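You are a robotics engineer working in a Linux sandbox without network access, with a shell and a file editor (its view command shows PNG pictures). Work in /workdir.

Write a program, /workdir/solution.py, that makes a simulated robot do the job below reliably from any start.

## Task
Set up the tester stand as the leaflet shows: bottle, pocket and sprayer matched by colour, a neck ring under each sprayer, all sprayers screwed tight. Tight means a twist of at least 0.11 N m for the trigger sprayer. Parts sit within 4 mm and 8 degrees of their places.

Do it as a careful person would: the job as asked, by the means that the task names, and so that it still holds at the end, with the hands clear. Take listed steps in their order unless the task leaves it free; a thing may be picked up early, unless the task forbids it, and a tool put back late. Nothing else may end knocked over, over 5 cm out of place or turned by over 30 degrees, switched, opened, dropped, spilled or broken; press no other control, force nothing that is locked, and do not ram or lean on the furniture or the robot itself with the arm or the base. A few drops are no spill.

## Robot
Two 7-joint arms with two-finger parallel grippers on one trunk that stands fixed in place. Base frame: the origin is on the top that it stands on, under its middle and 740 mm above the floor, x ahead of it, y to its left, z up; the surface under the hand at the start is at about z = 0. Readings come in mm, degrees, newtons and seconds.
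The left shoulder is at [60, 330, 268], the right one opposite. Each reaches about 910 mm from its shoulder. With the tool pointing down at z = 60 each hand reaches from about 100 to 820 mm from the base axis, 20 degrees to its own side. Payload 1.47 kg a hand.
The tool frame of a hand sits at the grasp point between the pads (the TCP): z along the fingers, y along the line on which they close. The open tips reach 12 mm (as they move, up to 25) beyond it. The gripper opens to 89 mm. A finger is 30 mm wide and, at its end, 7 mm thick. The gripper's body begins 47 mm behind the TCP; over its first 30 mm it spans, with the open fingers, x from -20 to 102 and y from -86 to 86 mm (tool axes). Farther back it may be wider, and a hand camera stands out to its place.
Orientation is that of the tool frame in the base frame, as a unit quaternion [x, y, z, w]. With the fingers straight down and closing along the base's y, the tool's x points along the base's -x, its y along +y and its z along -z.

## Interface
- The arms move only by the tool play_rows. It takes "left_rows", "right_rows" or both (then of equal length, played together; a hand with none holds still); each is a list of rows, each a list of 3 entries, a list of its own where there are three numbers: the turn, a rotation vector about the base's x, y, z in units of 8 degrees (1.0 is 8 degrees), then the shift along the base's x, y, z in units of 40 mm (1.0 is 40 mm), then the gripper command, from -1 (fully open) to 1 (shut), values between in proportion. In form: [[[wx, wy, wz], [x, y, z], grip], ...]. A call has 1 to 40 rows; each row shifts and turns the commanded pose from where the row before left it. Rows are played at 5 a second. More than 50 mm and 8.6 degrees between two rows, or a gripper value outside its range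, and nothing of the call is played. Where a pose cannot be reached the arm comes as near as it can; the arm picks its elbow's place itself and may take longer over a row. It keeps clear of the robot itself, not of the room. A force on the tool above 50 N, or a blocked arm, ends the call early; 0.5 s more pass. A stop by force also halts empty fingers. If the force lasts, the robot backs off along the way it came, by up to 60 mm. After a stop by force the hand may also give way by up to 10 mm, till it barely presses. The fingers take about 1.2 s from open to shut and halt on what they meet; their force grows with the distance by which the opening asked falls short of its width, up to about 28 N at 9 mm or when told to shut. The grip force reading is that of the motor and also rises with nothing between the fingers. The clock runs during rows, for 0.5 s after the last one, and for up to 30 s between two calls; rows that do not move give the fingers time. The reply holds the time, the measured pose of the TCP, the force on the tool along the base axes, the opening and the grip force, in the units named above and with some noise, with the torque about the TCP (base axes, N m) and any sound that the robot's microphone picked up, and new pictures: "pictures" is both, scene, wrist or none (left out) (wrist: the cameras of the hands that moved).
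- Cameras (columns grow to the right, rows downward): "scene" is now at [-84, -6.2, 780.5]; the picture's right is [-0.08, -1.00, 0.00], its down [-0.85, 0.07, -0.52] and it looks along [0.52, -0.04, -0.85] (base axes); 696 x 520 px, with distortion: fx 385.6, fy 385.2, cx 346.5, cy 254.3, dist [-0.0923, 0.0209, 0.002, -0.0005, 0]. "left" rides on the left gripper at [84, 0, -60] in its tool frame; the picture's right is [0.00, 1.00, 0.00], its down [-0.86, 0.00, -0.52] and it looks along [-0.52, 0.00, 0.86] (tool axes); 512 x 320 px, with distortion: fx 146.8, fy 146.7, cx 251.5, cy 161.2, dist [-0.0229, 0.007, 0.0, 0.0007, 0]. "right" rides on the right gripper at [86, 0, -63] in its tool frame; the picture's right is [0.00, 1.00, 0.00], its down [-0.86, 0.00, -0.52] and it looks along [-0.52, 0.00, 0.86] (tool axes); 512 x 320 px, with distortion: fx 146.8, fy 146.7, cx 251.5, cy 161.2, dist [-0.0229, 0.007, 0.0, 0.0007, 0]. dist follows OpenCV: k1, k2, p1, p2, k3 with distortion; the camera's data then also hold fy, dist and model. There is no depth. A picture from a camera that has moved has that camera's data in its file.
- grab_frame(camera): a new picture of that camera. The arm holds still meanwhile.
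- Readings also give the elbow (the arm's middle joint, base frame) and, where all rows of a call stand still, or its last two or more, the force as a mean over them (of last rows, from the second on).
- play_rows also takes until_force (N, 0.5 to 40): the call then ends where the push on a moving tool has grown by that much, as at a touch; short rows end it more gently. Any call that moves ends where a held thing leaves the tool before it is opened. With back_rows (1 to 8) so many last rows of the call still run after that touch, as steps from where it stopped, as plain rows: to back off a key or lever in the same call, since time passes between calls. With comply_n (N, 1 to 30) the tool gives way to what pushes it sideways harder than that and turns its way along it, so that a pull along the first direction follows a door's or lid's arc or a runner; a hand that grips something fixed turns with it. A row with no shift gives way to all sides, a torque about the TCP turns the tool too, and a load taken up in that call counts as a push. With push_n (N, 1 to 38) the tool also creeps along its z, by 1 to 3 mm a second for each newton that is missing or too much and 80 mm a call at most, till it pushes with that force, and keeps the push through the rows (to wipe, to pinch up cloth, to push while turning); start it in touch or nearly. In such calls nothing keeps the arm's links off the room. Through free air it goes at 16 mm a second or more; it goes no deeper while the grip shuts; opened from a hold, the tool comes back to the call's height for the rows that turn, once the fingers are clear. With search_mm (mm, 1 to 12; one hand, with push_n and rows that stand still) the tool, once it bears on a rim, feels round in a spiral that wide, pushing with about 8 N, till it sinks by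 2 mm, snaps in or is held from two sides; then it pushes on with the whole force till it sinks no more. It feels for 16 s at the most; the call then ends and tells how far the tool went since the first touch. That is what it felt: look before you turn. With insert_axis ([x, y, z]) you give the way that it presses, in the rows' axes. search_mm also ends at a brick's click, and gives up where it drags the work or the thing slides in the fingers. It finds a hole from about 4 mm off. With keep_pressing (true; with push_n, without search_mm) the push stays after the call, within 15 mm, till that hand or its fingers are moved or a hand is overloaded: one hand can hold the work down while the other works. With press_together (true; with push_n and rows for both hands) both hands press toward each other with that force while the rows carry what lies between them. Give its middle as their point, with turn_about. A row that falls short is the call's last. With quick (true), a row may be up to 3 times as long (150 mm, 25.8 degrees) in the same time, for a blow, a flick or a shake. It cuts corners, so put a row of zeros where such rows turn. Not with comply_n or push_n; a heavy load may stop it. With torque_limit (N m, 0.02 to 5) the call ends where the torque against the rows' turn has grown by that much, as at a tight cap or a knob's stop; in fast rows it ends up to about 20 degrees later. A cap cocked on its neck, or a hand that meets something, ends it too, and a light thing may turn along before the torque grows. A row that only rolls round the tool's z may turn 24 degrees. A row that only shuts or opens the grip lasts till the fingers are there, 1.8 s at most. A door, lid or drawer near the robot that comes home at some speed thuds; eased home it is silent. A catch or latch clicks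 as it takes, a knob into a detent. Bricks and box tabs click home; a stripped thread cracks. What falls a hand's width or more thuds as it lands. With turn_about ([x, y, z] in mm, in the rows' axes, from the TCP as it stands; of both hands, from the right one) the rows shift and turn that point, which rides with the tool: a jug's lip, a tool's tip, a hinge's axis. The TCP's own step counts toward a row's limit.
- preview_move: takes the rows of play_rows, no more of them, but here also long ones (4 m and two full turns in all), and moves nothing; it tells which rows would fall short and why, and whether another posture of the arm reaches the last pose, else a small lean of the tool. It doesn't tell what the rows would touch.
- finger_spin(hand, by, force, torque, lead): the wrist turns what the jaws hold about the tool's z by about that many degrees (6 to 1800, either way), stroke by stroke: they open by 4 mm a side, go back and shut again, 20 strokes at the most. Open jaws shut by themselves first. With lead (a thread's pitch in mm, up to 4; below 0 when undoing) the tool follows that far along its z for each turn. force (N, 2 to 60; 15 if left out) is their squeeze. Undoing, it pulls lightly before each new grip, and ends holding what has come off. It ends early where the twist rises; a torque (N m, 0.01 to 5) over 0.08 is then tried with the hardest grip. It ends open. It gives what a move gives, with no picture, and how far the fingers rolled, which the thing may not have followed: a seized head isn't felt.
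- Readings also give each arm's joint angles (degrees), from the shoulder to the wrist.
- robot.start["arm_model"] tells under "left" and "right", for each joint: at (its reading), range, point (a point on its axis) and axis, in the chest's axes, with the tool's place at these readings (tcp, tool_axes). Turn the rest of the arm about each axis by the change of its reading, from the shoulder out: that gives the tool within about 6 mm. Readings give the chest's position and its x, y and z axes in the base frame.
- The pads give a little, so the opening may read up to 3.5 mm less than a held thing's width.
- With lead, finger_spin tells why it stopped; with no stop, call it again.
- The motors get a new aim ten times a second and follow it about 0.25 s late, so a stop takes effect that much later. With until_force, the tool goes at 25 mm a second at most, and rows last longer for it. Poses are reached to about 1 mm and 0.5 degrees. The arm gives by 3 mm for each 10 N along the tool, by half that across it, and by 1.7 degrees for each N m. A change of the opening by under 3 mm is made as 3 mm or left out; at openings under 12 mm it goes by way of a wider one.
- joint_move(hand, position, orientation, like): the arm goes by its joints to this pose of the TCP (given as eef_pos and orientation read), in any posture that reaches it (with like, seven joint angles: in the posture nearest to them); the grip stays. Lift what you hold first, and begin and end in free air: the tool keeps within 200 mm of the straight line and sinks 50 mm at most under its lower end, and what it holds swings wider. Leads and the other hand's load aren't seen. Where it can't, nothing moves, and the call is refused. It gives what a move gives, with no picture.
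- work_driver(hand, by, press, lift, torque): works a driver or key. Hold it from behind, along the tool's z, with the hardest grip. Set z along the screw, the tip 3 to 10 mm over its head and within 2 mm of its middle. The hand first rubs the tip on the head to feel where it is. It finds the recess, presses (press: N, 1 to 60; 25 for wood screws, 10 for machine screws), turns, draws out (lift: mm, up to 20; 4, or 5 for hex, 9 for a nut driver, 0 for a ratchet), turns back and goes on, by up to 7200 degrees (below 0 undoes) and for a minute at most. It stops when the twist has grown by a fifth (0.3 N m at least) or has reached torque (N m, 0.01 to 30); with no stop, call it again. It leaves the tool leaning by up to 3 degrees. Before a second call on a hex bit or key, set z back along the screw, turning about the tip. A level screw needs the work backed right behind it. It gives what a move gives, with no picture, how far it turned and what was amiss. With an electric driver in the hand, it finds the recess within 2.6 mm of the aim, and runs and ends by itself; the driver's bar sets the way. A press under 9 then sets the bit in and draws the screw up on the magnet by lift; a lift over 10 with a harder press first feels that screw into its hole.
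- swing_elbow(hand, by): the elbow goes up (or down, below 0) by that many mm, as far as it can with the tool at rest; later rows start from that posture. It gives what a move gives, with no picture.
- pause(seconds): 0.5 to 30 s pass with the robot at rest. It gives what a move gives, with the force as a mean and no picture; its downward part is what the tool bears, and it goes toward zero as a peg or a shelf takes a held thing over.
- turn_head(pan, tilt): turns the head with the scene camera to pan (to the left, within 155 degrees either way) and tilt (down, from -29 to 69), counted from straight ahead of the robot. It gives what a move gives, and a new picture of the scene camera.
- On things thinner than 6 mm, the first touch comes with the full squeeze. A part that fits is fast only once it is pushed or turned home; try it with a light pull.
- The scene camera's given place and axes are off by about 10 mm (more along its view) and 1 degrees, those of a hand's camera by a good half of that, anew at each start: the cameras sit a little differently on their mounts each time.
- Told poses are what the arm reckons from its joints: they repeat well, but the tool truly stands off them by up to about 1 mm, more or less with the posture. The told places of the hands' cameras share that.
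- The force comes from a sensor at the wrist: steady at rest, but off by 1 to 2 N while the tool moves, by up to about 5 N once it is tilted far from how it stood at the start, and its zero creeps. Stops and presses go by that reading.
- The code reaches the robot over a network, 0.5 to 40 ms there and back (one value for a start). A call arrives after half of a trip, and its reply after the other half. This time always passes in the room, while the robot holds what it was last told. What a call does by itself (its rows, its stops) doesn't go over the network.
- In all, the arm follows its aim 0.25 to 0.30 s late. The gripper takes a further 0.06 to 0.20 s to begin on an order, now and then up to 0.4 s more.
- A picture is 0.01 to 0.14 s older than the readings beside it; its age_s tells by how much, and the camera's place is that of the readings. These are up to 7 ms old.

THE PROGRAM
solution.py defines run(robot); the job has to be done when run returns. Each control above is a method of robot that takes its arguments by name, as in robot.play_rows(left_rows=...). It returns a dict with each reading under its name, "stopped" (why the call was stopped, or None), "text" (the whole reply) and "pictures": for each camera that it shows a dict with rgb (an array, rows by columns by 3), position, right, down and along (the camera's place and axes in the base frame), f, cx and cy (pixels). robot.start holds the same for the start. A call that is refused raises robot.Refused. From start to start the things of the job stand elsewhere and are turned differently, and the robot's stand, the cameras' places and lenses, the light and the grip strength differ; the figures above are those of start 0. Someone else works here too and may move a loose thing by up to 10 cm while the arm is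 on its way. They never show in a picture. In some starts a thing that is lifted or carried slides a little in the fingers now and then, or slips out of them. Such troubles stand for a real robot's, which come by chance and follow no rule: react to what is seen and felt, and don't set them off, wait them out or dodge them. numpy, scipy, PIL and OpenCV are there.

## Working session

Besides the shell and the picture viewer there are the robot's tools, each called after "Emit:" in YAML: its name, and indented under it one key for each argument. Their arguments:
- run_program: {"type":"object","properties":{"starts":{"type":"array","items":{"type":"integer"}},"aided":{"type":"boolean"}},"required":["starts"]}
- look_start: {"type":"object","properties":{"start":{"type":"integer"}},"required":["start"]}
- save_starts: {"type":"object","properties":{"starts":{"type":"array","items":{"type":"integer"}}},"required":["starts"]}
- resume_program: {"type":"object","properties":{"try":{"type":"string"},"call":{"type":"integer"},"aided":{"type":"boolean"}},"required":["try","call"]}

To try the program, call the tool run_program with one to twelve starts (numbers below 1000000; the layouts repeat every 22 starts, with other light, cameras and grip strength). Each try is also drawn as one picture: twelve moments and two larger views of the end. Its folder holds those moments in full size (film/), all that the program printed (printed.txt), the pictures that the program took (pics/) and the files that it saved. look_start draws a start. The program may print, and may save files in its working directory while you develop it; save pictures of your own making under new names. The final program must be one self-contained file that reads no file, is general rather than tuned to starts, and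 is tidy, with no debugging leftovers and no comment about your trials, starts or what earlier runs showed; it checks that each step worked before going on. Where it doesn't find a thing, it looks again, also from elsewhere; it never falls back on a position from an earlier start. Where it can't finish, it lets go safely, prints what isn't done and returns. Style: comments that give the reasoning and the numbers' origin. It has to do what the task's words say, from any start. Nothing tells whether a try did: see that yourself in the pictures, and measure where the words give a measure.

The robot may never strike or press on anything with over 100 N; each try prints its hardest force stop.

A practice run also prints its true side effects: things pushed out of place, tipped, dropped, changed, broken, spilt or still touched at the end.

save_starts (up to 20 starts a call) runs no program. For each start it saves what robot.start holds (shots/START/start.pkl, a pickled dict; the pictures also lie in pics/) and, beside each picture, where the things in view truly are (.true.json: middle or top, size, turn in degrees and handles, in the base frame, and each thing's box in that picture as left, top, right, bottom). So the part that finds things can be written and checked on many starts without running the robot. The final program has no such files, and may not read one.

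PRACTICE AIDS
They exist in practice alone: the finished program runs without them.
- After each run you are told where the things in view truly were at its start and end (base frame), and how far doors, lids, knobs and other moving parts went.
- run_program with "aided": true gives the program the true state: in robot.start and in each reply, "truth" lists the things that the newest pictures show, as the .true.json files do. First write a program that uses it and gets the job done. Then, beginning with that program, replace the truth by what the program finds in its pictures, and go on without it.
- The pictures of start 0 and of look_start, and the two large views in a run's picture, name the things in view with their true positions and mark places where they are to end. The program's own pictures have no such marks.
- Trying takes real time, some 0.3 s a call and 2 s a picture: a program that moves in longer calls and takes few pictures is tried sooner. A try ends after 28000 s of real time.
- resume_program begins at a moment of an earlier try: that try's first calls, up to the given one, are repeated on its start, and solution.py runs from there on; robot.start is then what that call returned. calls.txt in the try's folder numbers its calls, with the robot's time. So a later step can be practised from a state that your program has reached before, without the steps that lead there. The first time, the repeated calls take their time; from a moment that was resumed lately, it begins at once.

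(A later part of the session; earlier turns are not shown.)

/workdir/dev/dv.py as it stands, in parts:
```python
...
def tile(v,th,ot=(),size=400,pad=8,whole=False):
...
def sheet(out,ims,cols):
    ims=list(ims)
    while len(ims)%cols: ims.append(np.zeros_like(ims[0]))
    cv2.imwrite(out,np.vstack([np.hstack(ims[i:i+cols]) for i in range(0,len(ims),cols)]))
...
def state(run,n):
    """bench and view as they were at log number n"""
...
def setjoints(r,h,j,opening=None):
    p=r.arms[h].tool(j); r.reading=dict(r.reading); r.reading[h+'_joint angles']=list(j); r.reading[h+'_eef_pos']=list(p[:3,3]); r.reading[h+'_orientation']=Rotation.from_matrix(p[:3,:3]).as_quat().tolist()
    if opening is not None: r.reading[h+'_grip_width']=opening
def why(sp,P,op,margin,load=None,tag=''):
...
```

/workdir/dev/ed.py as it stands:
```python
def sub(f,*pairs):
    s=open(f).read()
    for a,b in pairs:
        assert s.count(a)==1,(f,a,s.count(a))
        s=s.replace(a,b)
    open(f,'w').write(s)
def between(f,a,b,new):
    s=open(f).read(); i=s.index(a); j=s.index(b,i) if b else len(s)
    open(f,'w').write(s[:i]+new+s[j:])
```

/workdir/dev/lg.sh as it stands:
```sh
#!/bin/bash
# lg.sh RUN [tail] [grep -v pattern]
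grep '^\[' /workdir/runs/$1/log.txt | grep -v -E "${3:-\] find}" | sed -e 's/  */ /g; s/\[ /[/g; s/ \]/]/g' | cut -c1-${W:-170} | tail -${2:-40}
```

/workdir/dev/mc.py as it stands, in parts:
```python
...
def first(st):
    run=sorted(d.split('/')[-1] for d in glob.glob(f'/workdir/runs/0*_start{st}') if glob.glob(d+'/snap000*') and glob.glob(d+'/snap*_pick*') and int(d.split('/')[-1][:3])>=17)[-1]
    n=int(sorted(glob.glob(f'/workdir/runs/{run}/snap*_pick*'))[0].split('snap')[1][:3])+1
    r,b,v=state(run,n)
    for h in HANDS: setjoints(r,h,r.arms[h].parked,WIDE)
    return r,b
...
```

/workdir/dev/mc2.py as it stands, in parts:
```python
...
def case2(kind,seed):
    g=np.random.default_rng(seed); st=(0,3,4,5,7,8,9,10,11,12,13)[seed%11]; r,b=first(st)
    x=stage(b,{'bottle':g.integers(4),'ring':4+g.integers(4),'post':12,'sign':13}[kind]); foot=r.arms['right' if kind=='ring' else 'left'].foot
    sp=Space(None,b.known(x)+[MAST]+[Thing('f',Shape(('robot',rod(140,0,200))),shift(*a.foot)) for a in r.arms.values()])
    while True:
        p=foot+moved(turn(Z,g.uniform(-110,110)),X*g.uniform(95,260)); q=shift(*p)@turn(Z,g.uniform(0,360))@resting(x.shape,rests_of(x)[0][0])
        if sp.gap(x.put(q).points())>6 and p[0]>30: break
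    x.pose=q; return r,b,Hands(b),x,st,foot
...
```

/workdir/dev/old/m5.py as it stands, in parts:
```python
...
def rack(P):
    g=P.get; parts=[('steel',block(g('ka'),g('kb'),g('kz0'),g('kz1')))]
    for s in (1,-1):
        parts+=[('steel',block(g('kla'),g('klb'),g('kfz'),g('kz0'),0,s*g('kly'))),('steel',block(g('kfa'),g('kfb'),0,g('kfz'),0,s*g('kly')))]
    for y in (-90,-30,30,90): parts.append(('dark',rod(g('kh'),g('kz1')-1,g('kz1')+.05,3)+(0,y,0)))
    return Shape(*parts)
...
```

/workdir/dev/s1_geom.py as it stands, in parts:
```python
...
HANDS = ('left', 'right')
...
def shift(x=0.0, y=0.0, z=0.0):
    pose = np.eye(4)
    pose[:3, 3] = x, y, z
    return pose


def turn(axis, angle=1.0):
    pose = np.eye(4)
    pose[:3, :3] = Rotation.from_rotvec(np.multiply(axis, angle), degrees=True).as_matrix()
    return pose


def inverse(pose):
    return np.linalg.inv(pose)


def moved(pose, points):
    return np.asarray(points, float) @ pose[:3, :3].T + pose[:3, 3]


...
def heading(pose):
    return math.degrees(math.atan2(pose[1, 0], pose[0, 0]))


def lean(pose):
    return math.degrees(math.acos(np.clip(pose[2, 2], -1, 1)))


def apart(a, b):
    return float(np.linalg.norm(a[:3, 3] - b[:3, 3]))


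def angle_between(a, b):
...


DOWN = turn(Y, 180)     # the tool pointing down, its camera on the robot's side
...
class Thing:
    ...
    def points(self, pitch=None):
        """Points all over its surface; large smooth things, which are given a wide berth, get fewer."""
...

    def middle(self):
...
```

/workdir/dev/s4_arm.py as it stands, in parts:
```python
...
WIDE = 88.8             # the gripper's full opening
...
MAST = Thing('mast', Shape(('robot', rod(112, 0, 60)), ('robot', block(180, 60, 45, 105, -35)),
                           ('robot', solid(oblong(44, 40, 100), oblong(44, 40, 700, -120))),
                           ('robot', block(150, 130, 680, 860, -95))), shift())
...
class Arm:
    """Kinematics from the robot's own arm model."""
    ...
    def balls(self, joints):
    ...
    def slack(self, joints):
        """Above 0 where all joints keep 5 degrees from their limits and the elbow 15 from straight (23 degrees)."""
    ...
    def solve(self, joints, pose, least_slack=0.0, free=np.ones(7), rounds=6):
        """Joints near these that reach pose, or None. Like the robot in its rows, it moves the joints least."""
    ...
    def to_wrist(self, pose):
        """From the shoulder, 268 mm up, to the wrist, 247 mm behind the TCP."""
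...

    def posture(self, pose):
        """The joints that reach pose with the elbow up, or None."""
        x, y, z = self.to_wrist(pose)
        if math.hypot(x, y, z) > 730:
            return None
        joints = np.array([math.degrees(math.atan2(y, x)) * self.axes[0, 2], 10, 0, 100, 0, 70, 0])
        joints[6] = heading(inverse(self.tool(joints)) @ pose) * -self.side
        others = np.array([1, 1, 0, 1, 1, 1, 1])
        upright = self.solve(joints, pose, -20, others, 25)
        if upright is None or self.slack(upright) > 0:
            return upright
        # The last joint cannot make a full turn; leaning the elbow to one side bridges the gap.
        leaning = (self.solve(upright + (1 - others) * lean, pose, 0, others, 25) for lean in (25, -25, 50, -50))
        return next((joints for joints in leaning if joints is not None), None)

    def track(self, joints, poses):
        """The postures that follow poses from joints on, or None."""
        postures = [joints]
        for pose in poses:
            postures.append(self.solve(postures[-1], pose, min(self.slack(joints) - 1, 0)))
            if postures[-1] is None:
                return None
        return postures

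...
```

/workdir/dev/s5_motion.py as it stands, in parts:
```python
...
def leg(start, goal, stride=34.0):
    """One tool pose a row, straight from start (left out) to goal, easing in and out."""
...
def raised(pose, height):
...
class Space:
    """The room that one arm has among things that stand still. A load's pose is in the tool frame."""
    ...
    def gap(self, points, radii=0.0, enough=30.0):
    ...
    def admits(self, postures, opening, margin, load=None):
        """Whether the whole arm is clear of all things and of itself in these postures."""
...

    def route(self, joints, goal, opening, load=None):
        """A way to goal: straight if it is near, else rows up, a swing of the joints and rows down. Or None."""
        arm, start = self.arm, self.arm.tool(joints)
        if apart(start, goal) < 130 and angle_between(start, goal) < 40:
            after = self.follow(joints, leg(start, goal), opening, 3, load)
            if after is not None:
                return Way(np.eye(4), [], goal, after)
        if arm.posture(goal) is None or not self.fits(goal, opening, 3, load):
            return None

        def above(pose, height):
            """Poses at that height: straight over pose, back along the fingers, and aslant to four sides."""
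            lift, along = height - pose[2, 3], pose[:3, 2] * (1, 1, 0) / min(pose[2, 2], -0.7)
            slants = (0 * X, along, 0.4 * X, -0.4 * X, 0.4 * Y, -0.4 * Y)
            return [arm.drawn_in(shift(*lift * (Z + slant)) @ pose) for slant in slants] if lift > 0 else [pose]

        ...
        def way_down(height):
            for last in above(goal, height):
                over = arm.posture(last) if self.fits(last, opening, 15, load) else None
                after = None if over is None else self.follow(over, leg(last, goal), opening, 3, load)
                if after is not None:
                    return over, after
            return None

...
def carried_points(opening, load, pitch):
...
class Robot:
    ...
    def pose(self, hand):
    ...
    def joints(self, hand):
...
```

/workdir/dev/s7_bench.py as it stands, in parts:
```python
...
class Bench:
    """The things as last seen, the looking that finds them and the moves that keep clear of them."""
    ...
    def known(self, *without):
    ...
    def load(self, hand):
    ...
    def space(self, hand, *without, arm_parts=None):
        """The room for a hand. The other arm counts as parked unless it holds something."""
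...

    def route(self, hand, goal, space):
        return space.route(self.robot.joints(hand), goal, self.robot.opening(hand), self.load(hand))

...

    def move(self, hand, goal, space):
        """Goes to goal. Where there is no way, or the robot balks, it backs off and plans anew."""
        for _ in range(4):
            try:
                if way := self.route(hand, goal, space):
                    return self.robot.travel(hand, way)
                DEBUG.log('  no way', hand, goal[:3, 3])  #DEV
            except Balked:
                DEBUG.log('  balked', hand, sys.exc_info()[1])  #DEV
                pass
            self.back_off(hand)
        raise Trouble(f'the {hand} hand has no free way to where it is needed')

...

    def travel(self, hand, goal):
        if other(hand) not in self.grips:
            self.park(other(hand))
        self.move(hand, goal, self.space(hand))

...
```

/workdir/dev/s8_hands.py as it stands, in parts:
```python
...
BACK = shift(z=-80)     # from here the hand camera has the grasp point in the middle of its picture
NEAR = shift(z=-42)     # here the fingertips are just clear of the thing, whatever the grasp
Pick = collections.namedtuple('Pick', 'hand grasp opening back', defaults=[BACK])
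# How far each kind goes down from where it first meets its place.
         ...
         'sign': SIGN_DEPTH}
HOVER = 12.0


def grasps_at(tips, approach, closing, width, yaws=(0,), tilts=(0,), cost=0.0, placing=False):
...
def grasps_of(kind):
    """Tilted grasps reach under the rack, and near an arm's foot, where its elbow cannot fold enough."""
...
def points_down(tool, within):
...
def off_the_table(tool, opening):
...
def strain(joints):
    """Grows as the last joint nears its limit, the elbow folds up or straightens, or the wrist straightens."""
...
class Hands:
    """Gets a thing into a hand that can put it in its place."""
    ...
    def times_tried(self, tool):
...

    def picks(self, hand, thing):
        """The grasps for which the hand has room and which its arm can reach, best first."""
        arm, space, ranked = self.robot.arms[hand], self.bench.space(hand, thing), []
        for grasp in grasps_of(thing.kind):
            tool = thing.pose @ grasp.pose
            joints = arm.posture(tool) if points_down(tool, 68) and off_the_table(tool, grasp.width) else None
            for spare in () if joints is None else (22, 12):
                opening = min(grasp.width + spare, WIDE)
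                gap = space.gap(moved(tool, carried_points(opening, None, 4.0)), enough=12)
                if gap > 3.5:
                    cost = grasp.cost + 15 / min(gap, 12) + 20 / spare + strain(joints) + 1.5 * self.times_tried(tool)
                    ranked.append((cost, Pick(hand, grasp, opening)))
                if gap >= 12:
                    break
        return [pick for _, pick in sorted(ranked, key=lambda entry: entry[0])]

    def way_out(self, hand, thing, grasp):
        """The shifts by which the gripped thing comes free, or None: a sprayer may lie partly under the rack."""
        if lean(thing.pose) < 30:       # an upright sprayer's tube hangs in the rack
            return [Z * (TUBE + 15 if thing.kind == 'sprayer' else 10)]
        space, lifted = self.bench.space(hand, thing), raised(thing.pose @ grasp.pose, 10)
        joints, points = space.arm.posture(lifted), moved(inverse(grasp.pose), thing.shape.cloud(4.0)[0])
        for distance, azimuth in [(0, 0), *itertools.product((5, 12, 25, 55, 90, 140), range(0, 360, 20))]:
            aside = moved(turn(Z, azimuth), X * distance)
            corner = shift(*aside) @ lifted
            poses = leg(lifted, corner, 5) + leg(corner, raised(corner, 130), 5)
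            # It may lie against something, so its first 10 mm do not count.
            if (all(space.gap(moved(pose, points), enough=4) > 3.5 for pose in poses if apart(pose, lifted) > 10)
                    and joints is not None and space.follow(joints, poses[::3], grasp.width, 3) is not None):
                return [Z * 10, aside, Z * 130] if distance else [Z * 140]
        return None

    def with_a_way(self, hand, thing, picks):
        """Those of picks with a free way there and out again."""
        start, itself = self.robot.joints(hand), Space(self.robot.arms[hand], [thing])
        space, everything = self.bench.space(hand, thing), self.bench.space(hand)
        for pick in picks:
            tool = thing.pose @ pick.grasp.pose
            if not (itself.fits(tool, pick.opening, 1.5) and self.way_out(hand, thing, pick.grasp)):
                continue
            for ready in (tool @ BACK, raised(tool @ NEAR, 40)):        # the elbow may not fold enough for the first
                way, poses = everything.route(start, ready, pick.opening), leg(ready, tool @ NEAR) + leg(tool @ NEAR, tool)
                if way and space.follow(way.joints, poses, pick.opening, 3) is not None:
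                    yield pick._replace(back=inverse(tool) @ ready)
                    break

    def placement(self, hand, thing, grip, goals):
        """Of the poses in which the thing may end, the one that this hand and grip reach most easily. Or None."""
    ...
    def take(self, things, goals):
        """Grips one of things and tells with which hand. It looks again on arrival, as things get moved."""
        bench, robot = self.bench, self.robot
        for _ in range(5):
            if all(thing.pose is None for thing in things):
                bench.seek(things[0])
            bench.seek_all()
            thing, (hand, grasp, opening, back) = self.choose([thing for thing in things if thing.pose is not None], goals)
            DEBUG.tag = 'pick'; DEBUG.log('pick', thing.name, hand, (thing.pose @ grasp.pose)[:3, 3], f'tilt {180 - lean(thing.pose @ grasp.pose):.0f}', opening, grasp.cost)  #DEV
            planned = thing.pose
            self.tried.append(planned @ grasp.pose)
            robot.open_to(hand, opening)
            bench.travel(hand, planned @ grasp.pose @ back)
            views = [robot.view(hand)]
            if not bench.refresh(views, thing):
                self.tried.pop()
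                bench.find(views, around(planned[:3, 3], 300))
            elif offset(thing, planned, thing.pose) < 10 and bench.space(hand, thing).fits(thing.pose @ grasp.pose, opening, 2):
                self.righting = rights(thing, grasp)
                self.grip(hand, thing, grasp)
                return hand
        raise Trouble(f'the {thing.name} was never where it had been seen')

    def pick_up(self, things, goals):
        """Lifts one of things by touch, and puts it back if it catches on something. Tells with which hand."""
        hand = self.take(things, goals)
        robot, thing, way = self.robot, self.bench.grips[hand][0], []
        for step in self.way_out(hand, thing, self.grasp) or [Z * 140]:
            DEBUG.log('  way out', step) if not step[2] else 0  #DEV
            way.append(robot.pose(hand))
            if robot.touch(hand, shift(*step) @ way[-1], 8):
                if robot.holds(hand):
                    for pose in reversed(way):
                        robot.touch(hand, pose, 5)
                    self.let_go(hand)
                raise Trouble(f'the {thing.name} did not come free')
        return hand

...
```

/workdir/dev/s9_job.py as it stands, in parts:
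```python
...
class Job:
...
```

```bash
cd /workdir/dev; W=130 ./lg.sh 033_start16 70 'xxx'
```

```text
[61 217s] stroke 854.79 [-0.7 -0. 53.9] [-2.1 -1. 4.6] 0.01 169.60 25.90 
[61 234s] stroke 1029.66 [-0.8 0.5 53.9] [-0.9 -0.3 2.7] 0.00 165.40 25.90 
[61 244s] stroke 1050.20 [-0.2 0.6 53.7] [-1.7 -1.1 4.5] 0.01 11.50 25.90 
[61 244s] tighten 1050.20 0.03 40.22
[61 246s] tighten 1056.98 0.03 33.44
[61 248s] tighten 1064.09 0.03 26.32
[61 249s] tighten 1070.88 0.05 19.54
[61 251s] tighten 1078.16 0.08 12.26
[61 253s] tighten 1080.24 0.11 10.18
[61 259s] tighten 1083.11 0.13 7.31
[61 265s] tighten 1085.52 0.14 4.90
[61 272s] tighten 1087.70 0.17 2.72
[61 282s] stroke 856.21 [0.3 -0.5 54.] [-1.1 0.2 2.4] -0.03 -162.30 25.90 
[61 298s] stroke 676.36 [-0. -0.3 53.8] [-2.9 0. 0.8] -0.03 -161.70 25.90 
[61 315s] stroke 496.51 [-0. -0. 54.7] [-1.9 -0.8 1.] -0.02 -161.60 25.90 
[61 333s] stroke 316.30 [-0.1 -0.2 54.1] [-2. 0.2 0.8] -0.03 -161.50 25.90 
[61 349s] stroke 136.30 [-0.1 0.7 54.9] [-2.3 -0.1 0.8] -0.03 -161.50 25.90 
[61 365s] stroke -40.15 [-0.3 0.1 53.9] [-0.9 -0.3 0.9] -0.02 -157.90 25.90 
[61 376s] stroke -59.71 [-0.2 0.3 53.9] [-0.4 0.3 0.9] -0.02 -5.10 25.90 
[61 376s] TROUBLE the blue sprayer tight on its bottle - the blue sprayer did not get tight with its nozzle to the front t 1521.50
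[62 384s] back off right [0. 0. 70.] 0.49
[62 390s] pick blue sprayer left [458.4 109.2 247.4] tilt 0 48 0.00
[63 399s] see blue sprayer [-0.48 -1.77 0.13] 0.80 off [-0.3 -1.9 -0.3]
[63 405s] gripped blue sprayer 25.90 [0.4 0.3 0.7] [-0.31 0.03 0.25]
[65 433s] held blue sprayer [0.49 0.01 -0.19] [0.05 0.57 -0.1] 0.67 1 off [-0.8 -0.6 -0.2] off [-0.1 -0.6 -0.1]
[65 433s] line up blue bottle [-0.02 1.72 0.05] 0.66 miss 1.96 off [0.2 0.4 -0.2]
[65 440s] lowered [0.2 0.4 -4.] [0.3 0.3 0.]
[65 448s] lowered [-0.2 0.3 4.9] [0.4 0.3 0.7]
[65 456s] pressed [0.7 -0.6 4.7] [-0.8 0.9 8.] [-0.07 0.01 -0.01] side [4.5 -14.6 0.] 0.00 0
[65 466s] lowered [0.4 -0.3 5.] [0.4 0.4 0.3]
[66 468s] caught? [0.39 0.16]
[66 471s] lowered [0.5 0.5 -0.1] [0.5 0.3 0.9]
[66 478s] pressed [1.3 -0.2 4.8] [-0.5 0.5 8.3] [0.12 0.1 -0.01] side [-8.6 11.7 0.] -0.01 0
[66 489s] lowered [0.3 -0. 5.] [0.3 0.3 0.8]
[67 492s] caught? [0.47 0.21]
[67 495s] lowered [0.9 -0.4 -0.3] [0. 0.5 1.1]
[67 502s] pressed [1.9 -0.9 4.4] [-1.8 0.9 8.7] [0.07 0.19 -0.01] side [-10.6 2.9 0.] -0.01 0
[67 514s] lowered [0.3 -0.9 4.9] [0.2 0.4 0.6]
[68 516s] caught? [0.46 0.14]
[68 519s] lowered [0.2 -0.3 0.3] [0. 0.6 1.]
[68 527s] pressed [1.6 -2. 5.1] [-1.6 1. 8.5] [-0.06 0.08 -0.01] side [0.6 -13.2 0.] 0.01 0
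[68 538s] lowered [0.7 0.4 4.9] [0. 0.5 0.9]
[69 541s] caught? [0.44 0.15]
[69 543s] lowered [0.7 -0.3 0.1] [0. 0.5 0.5]
[69 553s] pressed [2.2 -0.5 4.8] [-0.6 0.9 7.9] [-0.02 0.09 -0.02] side [-8. -9.2 0.] -0.00 0
[69 564s] lowered [0.8 -0.2 4.9] [-0.2 0.4 0.8]
[70 566s] caught? [0.41 0.16]
[70 569s] lowered [0.4 0. 0.2] [0. 0.5 0.8]
[70 575s] pressed [1.6 -0.7 4.8] [-0.7 0.6 8.1] [0.14 0.03 0.01] side [0.1 12.9 0.] -0.00 0
[70 586s] lowered [1.4 0.3 4.8] [0.3 0.5 0.9]
[71 589s] caught? [0.44 0.14]
[71 592s] lowered [0.5 -0.5 -0.6] [0.2 0.3 0.3]
[71 599s] pressed [2.26 -0.12 -0.2] [-0.04 -0.24 2.86] [0.06 0.07 0.] side [-23.8 24.8 0.] -0.00 0
[71 613s] lowered [0.14 -0.76 -0.1] [0.6 0.2 1.3]
[71 618s] engaged [454.6 107.4 193.5] -4.03 -0.01
[71 627s] stroke 180.00 [0.7 0. 54.1] [2.9 0.5 4.2] 0.02 -154.00 25.90 
[71 645s] stroke 360.12 [1.9 -0.7 53.7] [2.3 0.9 3.9] 0.02 -154.90 25.90 
[71 663s] stroke 540.92 [1.8 0.3 54.] [1.8 0.1 4.9] -0.02 -155.40 25.90 
[71 681s] stroke 720.69 [2.3 -0.3 54.2] [2.7 0.5 4.1] 0.01 -156.00 25.90 
[71 699s] stroke 900.92 [1.8 -0.6 54.5] [2.5 0.7 3.5] 0.02 -156.00 25.90 
[71 713s] stroke 1029.47 [1.3 0.1 54.2] [2.2 1.8 5.] 0.02 -104.50 25.90 
[71 724s] stroke 1050.00 [0.7 -0.4 53.6] [0.4 0.2 3.8] 0.02 54.10 25.90 
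[71 724s] tighten 1050.00 0.03 25.97
[71 725s] tighten 1056.99 0.06 18.98
[71 727s] tighten 1059.55 0.05 16.42
[71 728s] tighten 1066.36 0.10 9.61
[71 734s] tighten 1068.88 0.11 7.09
[71 740s] tighten 1071.41 0.14 4.56
[71 746s] tighten 1073.70 0.16 2.27
[72 749s] placed blue sprayer [2.07 -0.16 -0.02] [0.01 0.28 0.43] 0.79 off [-1.7 -0.1 -0.4] t 1856.30
```

```bash
cd /workdir/dev; python build.py
```

```text
2150 lines
```

Emit:
run_program:
  starts: [18,19,21,11]
  aided: true

```text
start 18: the program ran to its end; ended at 1637 s after 903 calls; force stops 0; side effects: none; picture: runs/034_start18/film.png
truly, at the start (base frame, mm): spray bottle middle [384.0, 143.0, 80.0], turned -26.0 degrees; neck ring middle [226.0, -295.0, 9.0], turned 173.0 degrees; spray bottle middle [324.0, 435.0, 80.0], turned -62.0 degrees; neck ring middle [293.0, -369.0, 9.0], turned 10.0 degrees; spray bottle middle [479.0, 225.0, 80.0], turned 136.0 degrees; neck ring middle [176.0, -424.0, 9.0], turned -80.0 degrees; spray bottle middle [311.0, 237.0, 80.0], turned 123.0 degrees; neck ring middle [304.0, -550.0, 9.0], turned -91.0 degrees; square post middle [224.0, -62.0, 8.0], turned -86.0 degrees; tester sign middle [82.0, 202.0, 45.0], turned 51.0 degrees; trigger sprayer middle [422.0, -380.0, 96.0], turned -90.0 degrees; trigger sprayer middle [356.0, -199.0, 17.0], turned -95.0 degrees; trigger sprayer middle [422.0, -440.0, 96.0], turned -90.0 degrees; trigger sprayer middle [422.0, -320.0, 96.0], turned -90.0 degrees
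truly, at the end (base frame, mm): spray bottle middle [458.0, 8.0, 118.0], turned 87.0 degrees; neck ring middle [458.0, 7.0, 173.0], turned -147.0 degrees; spray bottle middle [458.0, -108.0, 118.0], turned -93.0 degrees; neck ring middle [457.0, -108.0, 173.0], turned 114.0 degrees; spray bottle middle [342.0, 8.0, 88.0], turned 87.0 degrees; neck ring middle [342.0, 8.0, 143.0], turned -1.0 degrees; spray bottle middle [342.0, -108.0, 88.0], turned 87.0 degrees; neck ring middle [341.0, -108.0, 143.0], turned -7.0 degrees; square post middle [400.0, -50.0, 133.0], turned -89.0 degrees; tester sign middle [400.0, -51.0, 283.0], turned 91.0 degrees; trigger sprayer middle [450.0, 7.0, 158.0], turned -84.0 degrees; trigger sprayer middle [450.0, -108.0, 158.0], turned -89.0 degrees; trigger sprayer middle [334.0, 8.0, 128.0], turned -90.0 degrees; trigger sprayer middle [334.0, -108.0, 128.0], turned -87.0 degrees

start 19: the program ran to its end; ended at 1622 s after 897 calls; force stops 0; side effects: none; picture: runs/034_start19/film.png
truly, at the start (base frame, mm): spray bottle middle [202.0, 363.0, 80.0], turned 122.0 degrees; neck ring middle [221.0, -63.0, 9.0], turned 174.0 degrees; spray bottle middle [365.0, 513.0, 80.0], turned 154.0 degrees; neck ring middle [266.0, -175.0, 9.0], turned 140.0 degrees; spray bottle middle [348.0, 335.0, 80.0], turned 10.0 degrees; neck ring middle [111.0, -99.0, 9.0], turned -71.0 degrees; spray bottle middle [393.0, 418.0, 80.0], turned -68.0 degrees; neck ring middle [141.0, -222.0, 9.0], turned -175.0 degrees; square post middle [169.0, 80.0, 8.0], turned -96.0 degrees; trigger sprayer middle [372.0, -230.0, 96.0], turned -90.0 degrees; trigger sprayer middle [390.0, -44.0, 23.0], turned -24.0 degrees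; trigger sprayer middle [334.0, -322.0, 18.0], turned -93.0 degrees; trigger sprayer middle [372.0, -170.0, 96.0], turned -90.0 degrees; leaflet middle [587.0, 550.0, 133.0], turned -89.0 degrees
truly, at the end (base frame, mm): spray bottle middle [408.0, 158.0, 118.0], turned 87.0 degrees; neck ring middle [408.0, 158.0, 173.0], turned -116.0 degrees; spray bottle middle [408.0, 42.0, 118.0], turned 88.0 degrees; neck ring middle [407.0, 43.0, 173.0], turned 101.0 degrees; spray bottle middle [292.0, 158.0, 88.0], turned -93.0 degrees; neck ring middle [292.0, 158.0, 143.0], turned -64.0 degrees; spray bottle middle [292.0, 42.0, 88.0], turned -93.0 degrees; neck ring middle [292.0, 43.0, 143.0], turned -175.0 degrees; square post middle [350.0, 100.0, 133.0], turned -90.0 degrees; tester sign middle [350.0, 100.0, 283.0], turned 90.0 degrees; trigger sprayer middle [400.0, 158.0, 158.0], turned -87.0 degrees; trigger sprayer middle [400.0, 42.0, 158.0], turned -92.0 degrees; trigger sprayer middle [284.0, 159.0, 128.0], turned -93.0 degrees; trigger sprayer middle [284.0, 42.0, 128.0], turned -87.0 degrees

start 21: the program ran to its end; ended at 1784 s after 970 calls; force stops 0; side effects: none; picture: runs/034_start21/film.png
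truly, at the start (base frame, mm): spray bottle middle [370.0, 149.0, 80.0], turned 95.0 degrees; neck ring middle [332.0, -212.0, 9.0], turned -88.0 degrees; spray bottle middle [395.0, 398.0, 80.0], turned -40.0 degrees; neck ring middle [271.0, -286.0, 9.0], turned 166.0 degrees; spray bottle middle [460.0, 136.0, 80.0], turned -54.0 degrees; neck ring middle [199.0, -333.0, 9.0], turned -160.0 degrees; spray bottle middle [452.0, 251.0, 80.0], turned -120.0 degrees; neck ring middle [197.0, -457.0, 9.0], turned 29.0 degrees; square post middle [236.0, -106.0, 8.0], turned -113.0 degrees; tester sign middle [172.0, 95.0, 45.0], turned 16.0 degrees; trigger sprayer middle [422.0, -380.0, 96.0], turned -90.0 degrees; trigger sprayer middle [467.0, -172.0, 18.0], turned -24.0 degrees; trigger sprayer middle [502.0, -480.0, 18.0], turned -132.0 degrees; trigger sprayer middle [508.0, -354.0, 18.0], turned 9.0 degrees; leaflet middle [670.0, 237.0, 133.0], turned -94.0 degrees
truly, at the end (base frame, mm): spray bottle middle [458.0, 8.0, 118.0], turned 87.0 degrees; neck ring middle [457.0, 8.0, 173.0], turned -101.0 degrees; spray bottle middle [458.0, -108.0, 118.0], turned -93.0 degrees; neck ring middle [459.0, -109.0, 173.0], turned 155.0 degrees; spray bottle middle [342.0, 8.0, 88.0], turned -92.0 degrees; neck ring middle [343.0, 9.0, 143.0], turned -119.0 degrees; spray bottle middle [342.0, -108.0, 88.0], turned -93.0 degrees; neck ring middle [343.0, -108.0, 143.0], turned 124.0 degrees; square post middle [400.0, -50.0, 133.0], turned 90.0 degrees; tester sign middle [400.0, -50.0, 283.0], turned 90.0 degrees; trigger sprayer middle [450.0, 8.0, 158.0], turned -87.0 degrees; trigger sprayer middle [450.0, -108.0, 158.0], turned -92.0 degrees; trigger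 sprayer middle [334.0, 7.0, 128.0], turned -84.0 degrees; trigger sprayer middle [334.0, -108.0, 128.0], turned -88.0 degrees

start 11: the program ran to its end; ended at 605 s after 287 calls; force stops 0; side effects: none; picture: runs/034_start11/film.png
truly, at the start (base frame, mm): spray bottle middle [209.0, 53.0, 80.0], turned -132.0 degrees; neck ring middle [184.0, -300.0, 9.0], turned 159.0 degrees; spray bottle middle [252.0, 314.0, 80.0], turned -92.0 degrees; neck ring middle [208.0, -397.0, 9.0], turned -81.0 degrees; spray bottle middle [314.0, 91.0, 80.0], turned -62.0 degrees; neck ring middle [228.0, -473.0, 9.0], turned 104.0 degrees; spray bottle middle [160.0, 219.0, 80.0], turned -118.0 degrees; neck ring middle [86.0, -455.0, 9.0], turned 6.0 degrees; square post middle [104.0, -116.0, 8.0], turned -92.0 degrees; tester sign middle [80.0, 159.0, 45.0], turned 74.0 degrees; trigger sprayer middle [322.0, -430.0, 96.0], turned -90.0 degrees; trigger sprayer middle [415.0, -279.0, 15.0], turned -53.0 degrees; trigger sprayer middle [409.0, -554.0, 18.0], turned -153.0 degrees; trigger sprayer middle [435.0, -364.0, 18.0], turned -124.0 degrees
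truly, at the end (base frame, mm): spray bottle middle [358.0, -42.0, 118.0], turned -87.0 degrees; neck ring middle [258.0, -340.0, 9.0], turned 159.0 degrees; spray bottle middle [358.0, -158.0, 118.0], turned -92.0 degrees; neck ring middle [357.0, -42.0, 173.0], turned 58.0 degrees; spray bottle middle [243.0, -42.0, 88.0], turned -91.0 degrees; neck ring middle [357.0, -158.0, 173.0], turned -127.0 degrees; spray bottle middle [241.0, -158.0, 88.0], turned -89.0 degrees; neck ring middle [242.0, -43.0, 143.0], turned 152.0 degrees; square post middle [104.0, -116.0, 8.0], turned -92.0 degrees; tester sign middle [80.0, 159.0, 45.0], turned 74.0 degrees; trigger sprayer middle [322.0, -430.0, 96.0], turned -90.0 degrees; trigger sprayer middle [415.0, -279.0, 15.0], turned -53.0 degrees; trigger sprayer middle [409.0, -554.0, 18.0], turned -153.0 degrees; trigger sprayer middle [435.0, -364.0, 18.0], turned -124.0 degrees
Stopped: no hand can get at the ring. Not done: a ring on the white bottle; the white sprayer tight on its bottle; the red sprayer tight on its bottle; the green sprayer tight on its bottle; the blue sprayer tight on its bottle; the post in its socket; the sign on the post.
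```

```bash
cd /workdir/dev; ./sm.sh 034 10 4
```

```text
== 034_start11 7 placed, pressed 1, twist  [ 46  744s] 
[28 416s] TROUBLE a ring on the blue bottle - the right hand did not get hold of the ring t 313.60
[39 569s] TROUBLE a ring on the white bottle - no hand can get at the ring t 463.40
[40 593s] TROUBLE a ring on the white bottle - no hand can get at the ring t 479.50
[41 621s] TROUBLE a ring on the white bottle - no hand can get at the ring t 496.70
[42 648s] TROUBLE a ring on the white bottle - no hand can get at the ring t 517.20
[43 670s] TROUBLE a ring on the white bottle - no hand can get at the ring t 533.90
[44 696s] TROUBLE a ring on the white bottle - no hand can get at the ring t 548.00
[45 718s] TROUBLE a ring on the white bottle - no hand can get at the ring t 568.10
[46 744s] TROUBLE a ring on the white bottle - no hand can get at the ring t 581.60
[30 429s] find ring [257. -341.4 9.] lean 0 [0.54 0.] off [-1. -1.4 -0.]
== 034_start18 14 placed, pressed 4, twist 1074/0.18 1076/0.17 1077/0.17 1071/0.16  [ 79 1789s] 
[27 370s] TROUBLE the blue bottle in its pocket - the left hand was stopped (left hand): the held thing left the tool; the commanded pose is now the measured one t 299.20
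[28 373s] dropped [440.6 49.5 346.6] [([282.0, 226.0, 22.0], 90), ([458.0, -107.0, 118.0], 0), ([342.0, 8.0, 88.0], 0), ([342.0, -109.0, 88.0], 0)]
[74 1715s] no way left [400.5 -56.9 354.7]
[74 1715s] back off left [-53.1 -11. 44.2] 0.23
[74 1720s] no way left [400.5 -56.9 354.7]
[74 1720s] back off left [48.3 35.3 36.4] 0.11
[74 1724s] no way left [400.5 -56.9 354.7]
[74 1725s] back off left [20.6 -31.1 59.2] 0.37
[79 1789s] no way left [129.7 724.8 425.7]
[79 1789s] back off left [-36.9 49.7 32.7] 6.51
[31 383s] find blue bottle [278.3 228.5 20.7] lean 87 [0.24 0.33 0.35 0.39 0.29 0.28 0.56 0.26 0.24 0.35 0. 0.01] off [-3.7 2.5 -1.3]
== 034_start19 14 placed, pressed 2, twist 1074/0.16 1078/0.19 1078/0.17 1073/0.16  [ 83 1798s] 
[18 226s] find green bottle [415.4 292.3 79.7] lean 0 [0. 0. 0. 0. 0. 0. 0. 0. 0. 0.] off [67.4 -42.7 -0.3]
[21 244s] find green bottle [-13. -652.9 79.7] lean 0 [0. 0. 0. 0. 0. 0. 0. 0. 0. 0.] off [-215. -1015.9 -0.3]
[24 262s] find green bottle [365.8 514.2 79.8] lean 0 [0.69 0.55 0.69 0.14 0.69 0.11 0.36 0.1 0.56 0.12] off [0.8 1.2 -0.2]
== 034_start21 14 placed, pressed 4, twist 1074/0.16 1072/0.16 1079/0.17 1074/0.17  [ 79 1964s] 
[41 552s] TROUBLE a ring on the white bottle - the right hand did not get hold of the ring t 467.50
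[47 639s] set down white sprayer [148.3 -53. 16.3] lean 92
[58 1234s] set down green sprayer [286.8 185. 16.3] lean 92
[43 558s] find ring [223.1 -549. 9.] lean 0 [0.72 0.] off [0.1 -2. -0.]
```

```bash
cd /workdir/dev; export OMP_NUM_THREADS=1; W=150 ./lg.sh 034_start11 400 'xxx' | awk '/\[2[6-9] |\[3[0-1] /' | head -12; python - <<'E'
from dv import *
r,b,v=state('034_start11',40); H=Hands(b)
x=[t for t in b.rings if t not in b.fixed][0]
print(x.middle(),b.rack.pose[:3,3],heading(b.rack.pose),sorted([(round(cdist(t.points(),x.points()).min()),t.name) for t in b.known(x)])[:4])
for h in HANDS:
    arm=r.arms[h]; sp=b.space(h,x); c=collections.Counter()
    for g in grasps_of('ring'):
        tool=x.pose@g.pose
        if not (points_down(tool,68) and off_the_table(tool,g.width)): continue
        j=arm.posture(tool); c[f'{180-lean(tool):.0f}', 'noik' if j is None else 'gap' if sp.gap(moved(tool,carried_points(min(g.width+12,88),None,4.)),enough=12)<=3.5 else 'ok' if sp.admits([j],g.width+12,3) else 'arm']+=1
    print('  ',h,dict(c))
    for p in H.picks(h,x)[:6]:
        tool=x.pose@p.grasp.pose; j=arm.posture(tool)
        if why(sp,[j],p.opening,3,None,'at'):
            print('     ',f'{180-lean(tool):.0f}',j,'out',H.way_out(h,x,p.grasp),[ (arm.posture(q) is not None, bool(b.space(h).route(r.joints(h),q,p.opening))) for q in (tool@BACK,raised(tool@NEAR,40))])
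f=sorted(glob.glob('../runs/034_start11/snap*right*'))
r,b,v=state('034_start11',30); r2,b2,v2=state('034_start11',39)
sheet('../v/a.png',[tile(v,[x],b.known(),size=640,pad=70),tile(v2,[x],b2.known(),size=640,pad=60)],2)
E
```

```text
[26 361s] held blue bottle [-0.36 0.31 0.64] [-0.08 -0.33 -0.08] 0.56 17 off [0. -0.4 -0.9] off [0.1 -0.6 -1.6]
[26 361s] line up stand [0.57 0.22 -0.04] 0.81 miss 1.88 
[26 372s] lowered [0. -0.5 25.9] [0.8 -0.1 -1.3]
[26 380s] pressed [0.2 -0.1 23.4] [0.07 -0.23 1.05] [-0.02 0.03 -0.1] side [-39.9 18. 0.] -0.11 -2.50
[26 393s] lowered [0.15 -0.37 -0.69] [0.1 0.1 0.7]
[27 396s] placed blue bottle [-0.19 -0.12 0.03] [-0.14 0. 0.02] 0.72 off [-0.7 -0.5 -0.2] t 287.00
[27 397s] pick ring right [188.2 -296.8 31.2] tilt 28 61.50 1.87
[28 409s] see ring [-0.27 -0.09 0.] 0.74 off [-0.9 0.2 -0.]
[28 414s] gripped ring 27.90 [-0.2 -0.2 0.] [0.8 -0.34 -0.49]
[28 416s] TROUBLE a ring on the blue bottle - the right hand did not get hold of the ring t 313.60
[29 420s] pick ring right [188.5 -298.3 31.2] tilt 28 61.50 1.87
[30 429s] see ring [0.14 0.12 0.] 0.00 off [-74.7 40.3 -0.]
[ 257.  -341.4    9. ] [ 329.1 -400.8   -0. ] -0.043278459876647 [(40, 'rack'), (65, 'green sprayer'), (95, 'blue sprayer'), (103, 'white sprayer')]
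   left {('0', 'gap'): 24, ('28', 'gap'): 24, ('28', 'noik'): 22, ('15', 'noik'): 20, ('15', 'gap'): 24, ('15', 'arm'): 4, ('28', 'arm'): 2, ('58', 'noik'): 13, ('58', 'gap'): 9, ('45', 'noik'): 13, ('45', 'gap'): 10, ('58', 'arm'): 2, ('45', 'arm'): 1}
   at 0/1 [ 78.4  62.8   0.   53.6 -16.5  65.4 -79.4] column 267 arm -45 (ball 26) hand 9.5 at [ 130.1 -348.8   74.3] zmin 7 xmax 290
   at 0/1 [  76.4   51.6    0.    76.7  -16.1   42.4 -122.5] column 255 arm -48 (ball 26) hand 12.4 at [ 309.2 -276.3   75. ] zmin 7 xmax 297
   at 0/1 [ 78.5  70.8   0.   38.3 -14.6  76.2 -67.3] column 268 arm -46 (ball 23) hand 17.4 at [ 309.1 -343.3  122.5] zmin 7 xmax 297
   at 0/1 [ 78.4  62.8   0.   53.6 -16.5  65.4 -79.4] column 267 arm -45 (ball 26) hand 9.5 at [ 130.1 -348.8   74.3] zmin 5 xmax 290
   at 0/1 [  77.7   47.9    0.    86.2  -40.    32.7 -100.7] column 245 arm -43 (ball 25) hand 5.9 at [ 138.5 -297.7   23.1] zmin 7 xmax 290
   at 0/1 [  75.1   45.8    0.    91.9  -38.6   22.1 -116.4] column 239 arm -46 (ball 26) hand 6.6 at [ 309.2 -279.6   75. ] zmin 7 xmax 303
   right {('0', 'noik'): 24, ('28', 'noik'): 22, ('28', 'gap'): 26, ('15', 'gap'): 22, ('15', 'noik'): 26, ('58', 'gap'): 14, ('58', 'noik'): 9, ('45', 'gap'): 15, ('45', 'noik'): 8, ('45', 'ok'): 1, ('58', 'ok'): 1}
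      58 [ -78.5   10.    25.   162.1   45.2   60.8 -169.1] out [array([ 0.,  0., 10.])] [(True, True), (True, False)]
      45 [ -69.6  -12.5   25.   175.8   64.8   55.3 -163.3] out [array([ 0.,  0., 10.])] [(True, True), (True, True)]
```

View /workdir/v/a.png

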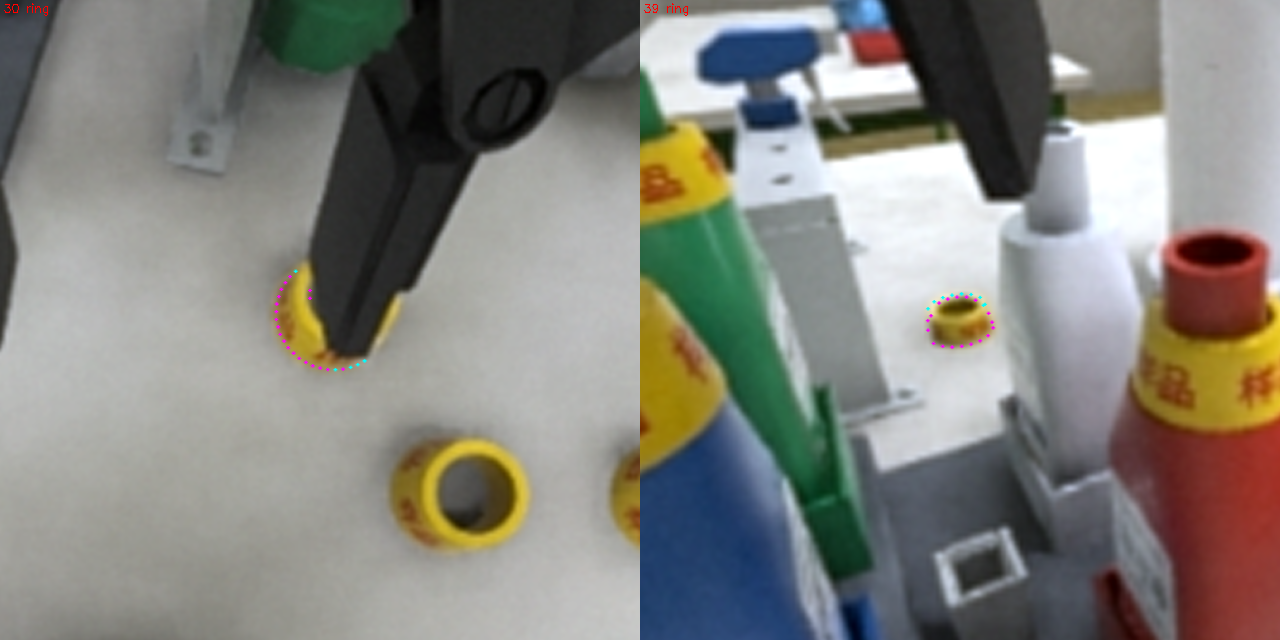

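```bash
cd /workdir/dev; export OMP_NUM_THREADS=1; python - <<'E'
from dv import *
r,b,v=state('034_start11',40); x=[t for t in b.rings if t not in b.fixed][0]; arm=r.arms['right']; sp=b.space('right',x)
for R in (197,150,110):
  tool=shift(60+R,-340,30)@turn(Z,0)@DOWN
  X_,Y_,Z_=arm.to_wrist(tool); print('R',R)
  for j5,j6 in ((0,50),(45,40),(90,30),(120,30),(150,30),(165,30),(0,-30),(45,-30),(90,-30),(120,-30),(150,-30),(165,-30)):
    j=np.array([math.degrees(math.atan2(Y_,X_))*arm.axes[0,2],0,0,150,j5,j6,0]); j[6]=heading(inverse(arm.tool(j))@tool)*-arm.side
    s=arm.solve(j,tool,least_slack=-99,free=np.array([1,1,1,1,0,1,1]),rounds=40)
    if s is not None: print('  ',j5,j6,s,'slack %.0f'%arm.slack(s),Space(arm,[MAST]).admits([s],52,3),arm.balls(s)[-3]-arm.foot)
E
```

```text
R 197
   90 30 [-56.  -99.5  89.4 176.2  90.   99.6 127.9] slack -0 False [196.9 -10.  278.3]
   120 30 [ 98.1 -34.2 -82.8 162.1 120.  -40.1  69.8] slack 14 True [197.  -10.1 278.3]
   150 30 [ 99.4 -12.9 -91.5 156.3 150.  -26.6  35.2] slack 20 True [197.  -10.1 278.3]
   165 30 [ 108.6   -6.4 -105.9  154.5  165.   -24.5   16.3] slack 5 True [197.  -10.1 278.3]
   90 -30 [102.7 -97.2 -88.3 166.4  90.  -97.4  89. ] slack -7 True [197.1 -10.1 278.3]
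   120 -30 [ 98.1 -34.2 -82.8 162.1 120.  -40.1  69.8] slack 14 True [197.  -10.1 278.3]
   150 -30 [ 99.4 -12.9 -91.5 156.3 150.  -26.5  35.2] slack 20 True [196.9 -10.1 278.3]
   165 -30 [-71.5   6.4  74.2 154.5 165.  -24.5  16.3] slack 5 True [197.  -10.1 278.3]
R 150
   120 30 [ 87.4 -36.5 -69.3 171.9 120.  -39.9  75.6] slack 4 False [150.  -10.1 278.3]
   150 30 [ 67.9 -14.4 -58.3 165.7 150.  -25.1  38.1] slack 10 False [149.9 -10.1 278.2]
   165 30 [ 47.6  -8.3 -44.4 163.8 165.  -22.9  17.3] slack 5 False [149.9 -10.1 278.2]
   90 -30 [ 98.8 -99.6 -89.4 176.4  90.  -99.7  95.1] slack -10 False [150.  -10.1 278.3]
   120 -30 [ 87.4 -36.4 -69.3 171.9 120.  -39.9  75.6] slack 4 False [150.  -10.1 278.3]
   150 -30 [ 67.8 -14.4 -58.2 165.7 150.  -25.1  38.1] slack 10 False [150.  -10.1 278.3]
   165 -30 [ 47.6  -8.3 -44.4 163.8 165.  -22.9  17.3] slack 5 False [149.9 -10.1 278.3]
R 110
   150 30 [ 51.1 -20.2 -38.4 173.7 150.  -25.5  41.9] slack 2 False [110.  -10.1 278.3]
   165 30 [ 27.2 -14.8 -23.1 171.5 165.  -22.8  18.6] slack 4 False [109.9 -10.1 278.3]
   150 -30 [ 51.1 -20.4 -38.5 173.7 150.  -25.7  41.9] slack 2 False [109.9 -10.2 278.7]
   165 -30 [ 27.2 -14.8 -23.1 171.5 165.  -22.8  18.6] slack 4 False [109.9 -10.1 278.3]
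```

```bash
cd /workdir/dev; export OMP_NUM_THREADS=1; mkdir -p old/v6; cp s*.py old/v6/; python - <<'E'
from ed import *
src=open('s4_arm.py').read(); a=src.index('    def posture(self, pose):'); z=src.index('    def track(self')
src=src[:a]+'''    def guess(self, pose, middle=(10, 0, 100, 0, 70)):
        """Joints to solve from: the first and the last point the arm and the hand, middle gives the five between."""
        x, y, _ = self.to_wrist(pose)
        joints = np.array([math.degrees(math.atan2(y, x)) * self.axes[0, 2], *middle, 0])
        joints[6] = heading(inverse(self.tool(joints)) @ pose) * -self.side
        return joints

    def posture(self, pose, like=None):
        """The joints that reach pose with the elbow straight up, or with elbow and wrist as in like. Or None."""
        if np.linalg.norm(self.to_wrist(pose)) > 730:
            return None
        return self.solve(self.guess(pose) if like is None else like, pose, free=np.array([1, 1, 0, 1, 1, 1, 1]), rounds=25)

    def odd_postures(self, pose):
        """Other joints that reach a pose near the arm's foot.

        An elbow that leans bridges the gap in the last joint's turn. A wrist that is turned over has its
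        offset of 101 mm inward, so the elbow need not fold so far.
        """
        middles = [(15, lean, 150, 0, 70) for lean in (25, -25, 50, -50)] + [(0, 0, 150, roll, -30) for roll in (140, -140)]
        near = np.linalg.norm(self.to_wrist(pose)) < 400
        return [joints for middle in middles if near and (joints := self.posture(pose, self.guess(pose, middle))) is not None]

'''+src[z:]
open('s4_arm.py','w').write(src)
sub('s5_motion.py',('''    def route(self, joints, goal, opening, load=None):
        """A way to goal: straight if it is near, else rows up, a swing of the joints and rows down. Or None."""
        arm, start = self.arm, self.arm.tool(joints)
        if apart(start, goal) < 130 and angle_between(start, goal) < 40:
''','''    def route(self, joints, goal, opening, load=None, like=None):
        """A way to goal: straight if it is near, else rows up, a swing of the joints and rows down. Or None.

        It ends with the elbow straight up, or with elbow and wrist as in like.
        """
        arm, start = self.arm, self.arm.tool(joints)
        if apart(start, goal) < 130 and angle_between(start, goal) < 40 and (like is None or np.abs(like - joints).max() < 45):
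'''),("if arm.posture(goal) is None or","if arm.posture(goal, like) is None or"),("over = arm.posture(last) if","over = arm.posture(last, like) if"))
sub('s7_bench.py',('''    def route(self, hand, goal, space):
        return space.route(self.robot.joints(hand), goal, self.robot.opening(hand), self.load(hand))''','''    def route(self, hand, goal, space, like=None):
        return space.route(self.robot.joints(hand), goal, self.robot.opening(hand), self.load(hand), like)'''),
("def move(self, hand, goal, space):","def move(self, hand, goal, space, like=None):"),("if way := self.route(hand, goal, space):","if way := self.route(hand, goal, space, like):"),
("def travel(self, hand, goal):","def travel(self, hand, goal, like=None):"),("self.move(hand, goal, self.space(hand))","self.move(hand, goal, self.space(hand), like)"))
sub('s8_hands.py',("Pick = collections.namedtuple('Pick', 'hand grasp opening back', defaults=[BACK])","Pick = collections.namedtuple('Pick', 'hand grasp opening joints back', defaults=[None, BACK])"),
('''    def picks(self, hand, thing):
        """The grasps for which the hand has room and which its arm can reach, best first."""''','''    def picks(self, hand, thing):
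        """The grasps for which the hand has room and which its arm can reach, best first. Odd postures come last."""'''),
('''            joints = arm.posture(tool) if points_down(tool, 68) and off_the_table(tool, grasp.width) else None
            for spare in () if joints is None else (22, 12):
                opening = min(grasp.width + spare, WIDE)
                gap = space.gap(moved(tool, carried_points(opening, None, 4.0)), enough=12)
                if gap > 3.5:
                    cost = grasp.cost + 15 / min(gap, 12) + 20 / spare + strain(joints) + 1.5 * self.times_tried(tool)
                    ranked.append((cost, Pick(hand, grasp, opening)))
                if gap >= 12:
                    break
''','''            for spare in (22, 12) if points_down(tool, 68) and off_the_table(tool, grasp.width) else ():
                opening = min(grasp.width + spare, WIDE)
                gap = space.gap(moved(tool, carried_points(opening, None, 4.0)), enough=12)
                for index, joints in enumerate([arm.posture(tool), *arm.odd_postures(tool)] if gap > 3.5 else ()):
                    if joints is not None and space.admits([joints], opening, 3):
                        cost = grasp.cost + 15 / min(gap, 12) + 20 / spare + strain(joints) + 1.5 * self.times_tried(tool)
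                        ranked.append((cost + ODD * (index > 0), Pick(hand, grasp, opening, joints)))
                if gap >= 12:
                    break
'''),
("def way_out(self, hand, thing, grasp):","def way_out(self, hand, thing, grasp, like):"),("space.arm.posture(lifted), moved","space.arm.posture(lifted, like), moved"),
("self.way_out(hand, thing, pick.grasp))","self.way_out(hand, thing, pick.grasp, pick.joints))"),
("""                way, poses = everything.route(start, ready, pick.opening), leg(ready, tool @ NEAR) + leg(tool @ NEAR, tool)
""","""                way = everything.route(start, ready, pick.opening, like=pick.joints)
                poses = leg(ready, tool @ NEAR) + leg(tool @ NEAR, tool)
"""),
("thing, (hand, grasp, opening, back) = self","thing, (hand, grasp, opening, like, back) = self"),("bench.travel(hand, planned @ grasp.pose @ back)","bench.travel(hand, planned @ grasp.pose @ back, like)"),
("opening, grasp.cost)  #DEV","opening, grasp.cost, like.round())  #DEV"),
("self.way_out(hand, thing, self.grasp) or","self.way_out(hand, thing, self.grasp, robot.joints(hand)) or"),
("HOVER = 12.0\n","HOVER = 12.0\nODD = 100       # what an odd posture adds to a pick's cost\n"))
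E
cat > t12.py <<'E'
from mc2 import *
def test(r,b,H,x):
    t=time.time()
    for h in HANDS:
        P=H.picks(h,x); t1=time.time()-t; p=next(H.with_a_way(h,x,P),None)
        if p: tool=x.pose@p.grasp.pose; print('  ',h,len(P),P.index(p) if 0 else '',f'tilt {180-lean(tool):.0f}',p.grasp.placing,p.joints)
    print('   %.0fs'%(time.time()-t))
for kind,seed in (('ring',0),('ring',29),('ring',30),('ring',43),('sign',31)):
    r,b,H,x,st,foot=case2(kind,seed); print(kind,seed); test(r,b,H,x)
for run,n,k in (('030_start18',72,'sign'),('034_start11',40,'ring'),('027_start11',43,'ring')):
    r,b,v=state(run,n); print(run); [setjoints(r,h,r.arms[h].parked) for h in HANDS]; test(r,b,Hands(b),[t for t in b.things if t.kind==k and t not in b.fixed][0])
E
python t12.py
```

```text
ring 0
   right 15  tilt 58 False [ 12.   23.6 -50.  151.7  12.8  73.  162.7]
   5s
ring 29
   right 11  tilt 58 False [-137.7   23.6   50.   151.9  -15.7   73.7 -163.6]
   3s
ring 30
   right 33  tilt 45 False [ -54.2   33.     0.   141.7 -163.9  -50.1    2.1]
   4s
ring 43
   right 10  tilt 58 False [-157.    23.4   50.   151.9  -15.3   73.7 -163.7]
   5s
sign 31
   left 31  tilt 15 False [ 95.3 -41.    0.  173.8  -1.3  62.1  -3.8]
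   2s
030_start18
   left 55  tilt 30 True [103.  -32.9   0.  171.8 -13.9  69.  -18.4]
   3s
034_start11
   right 35  tilt 58 False [ -64.4   43.9    0.   140.9 -137.3  -54.4   -3.9]
   4s
027_start11
   right 4  tilt 61 False [-120.5   22.7   50.   152.5  -26.1   78.8 -156.2]
   3s
```

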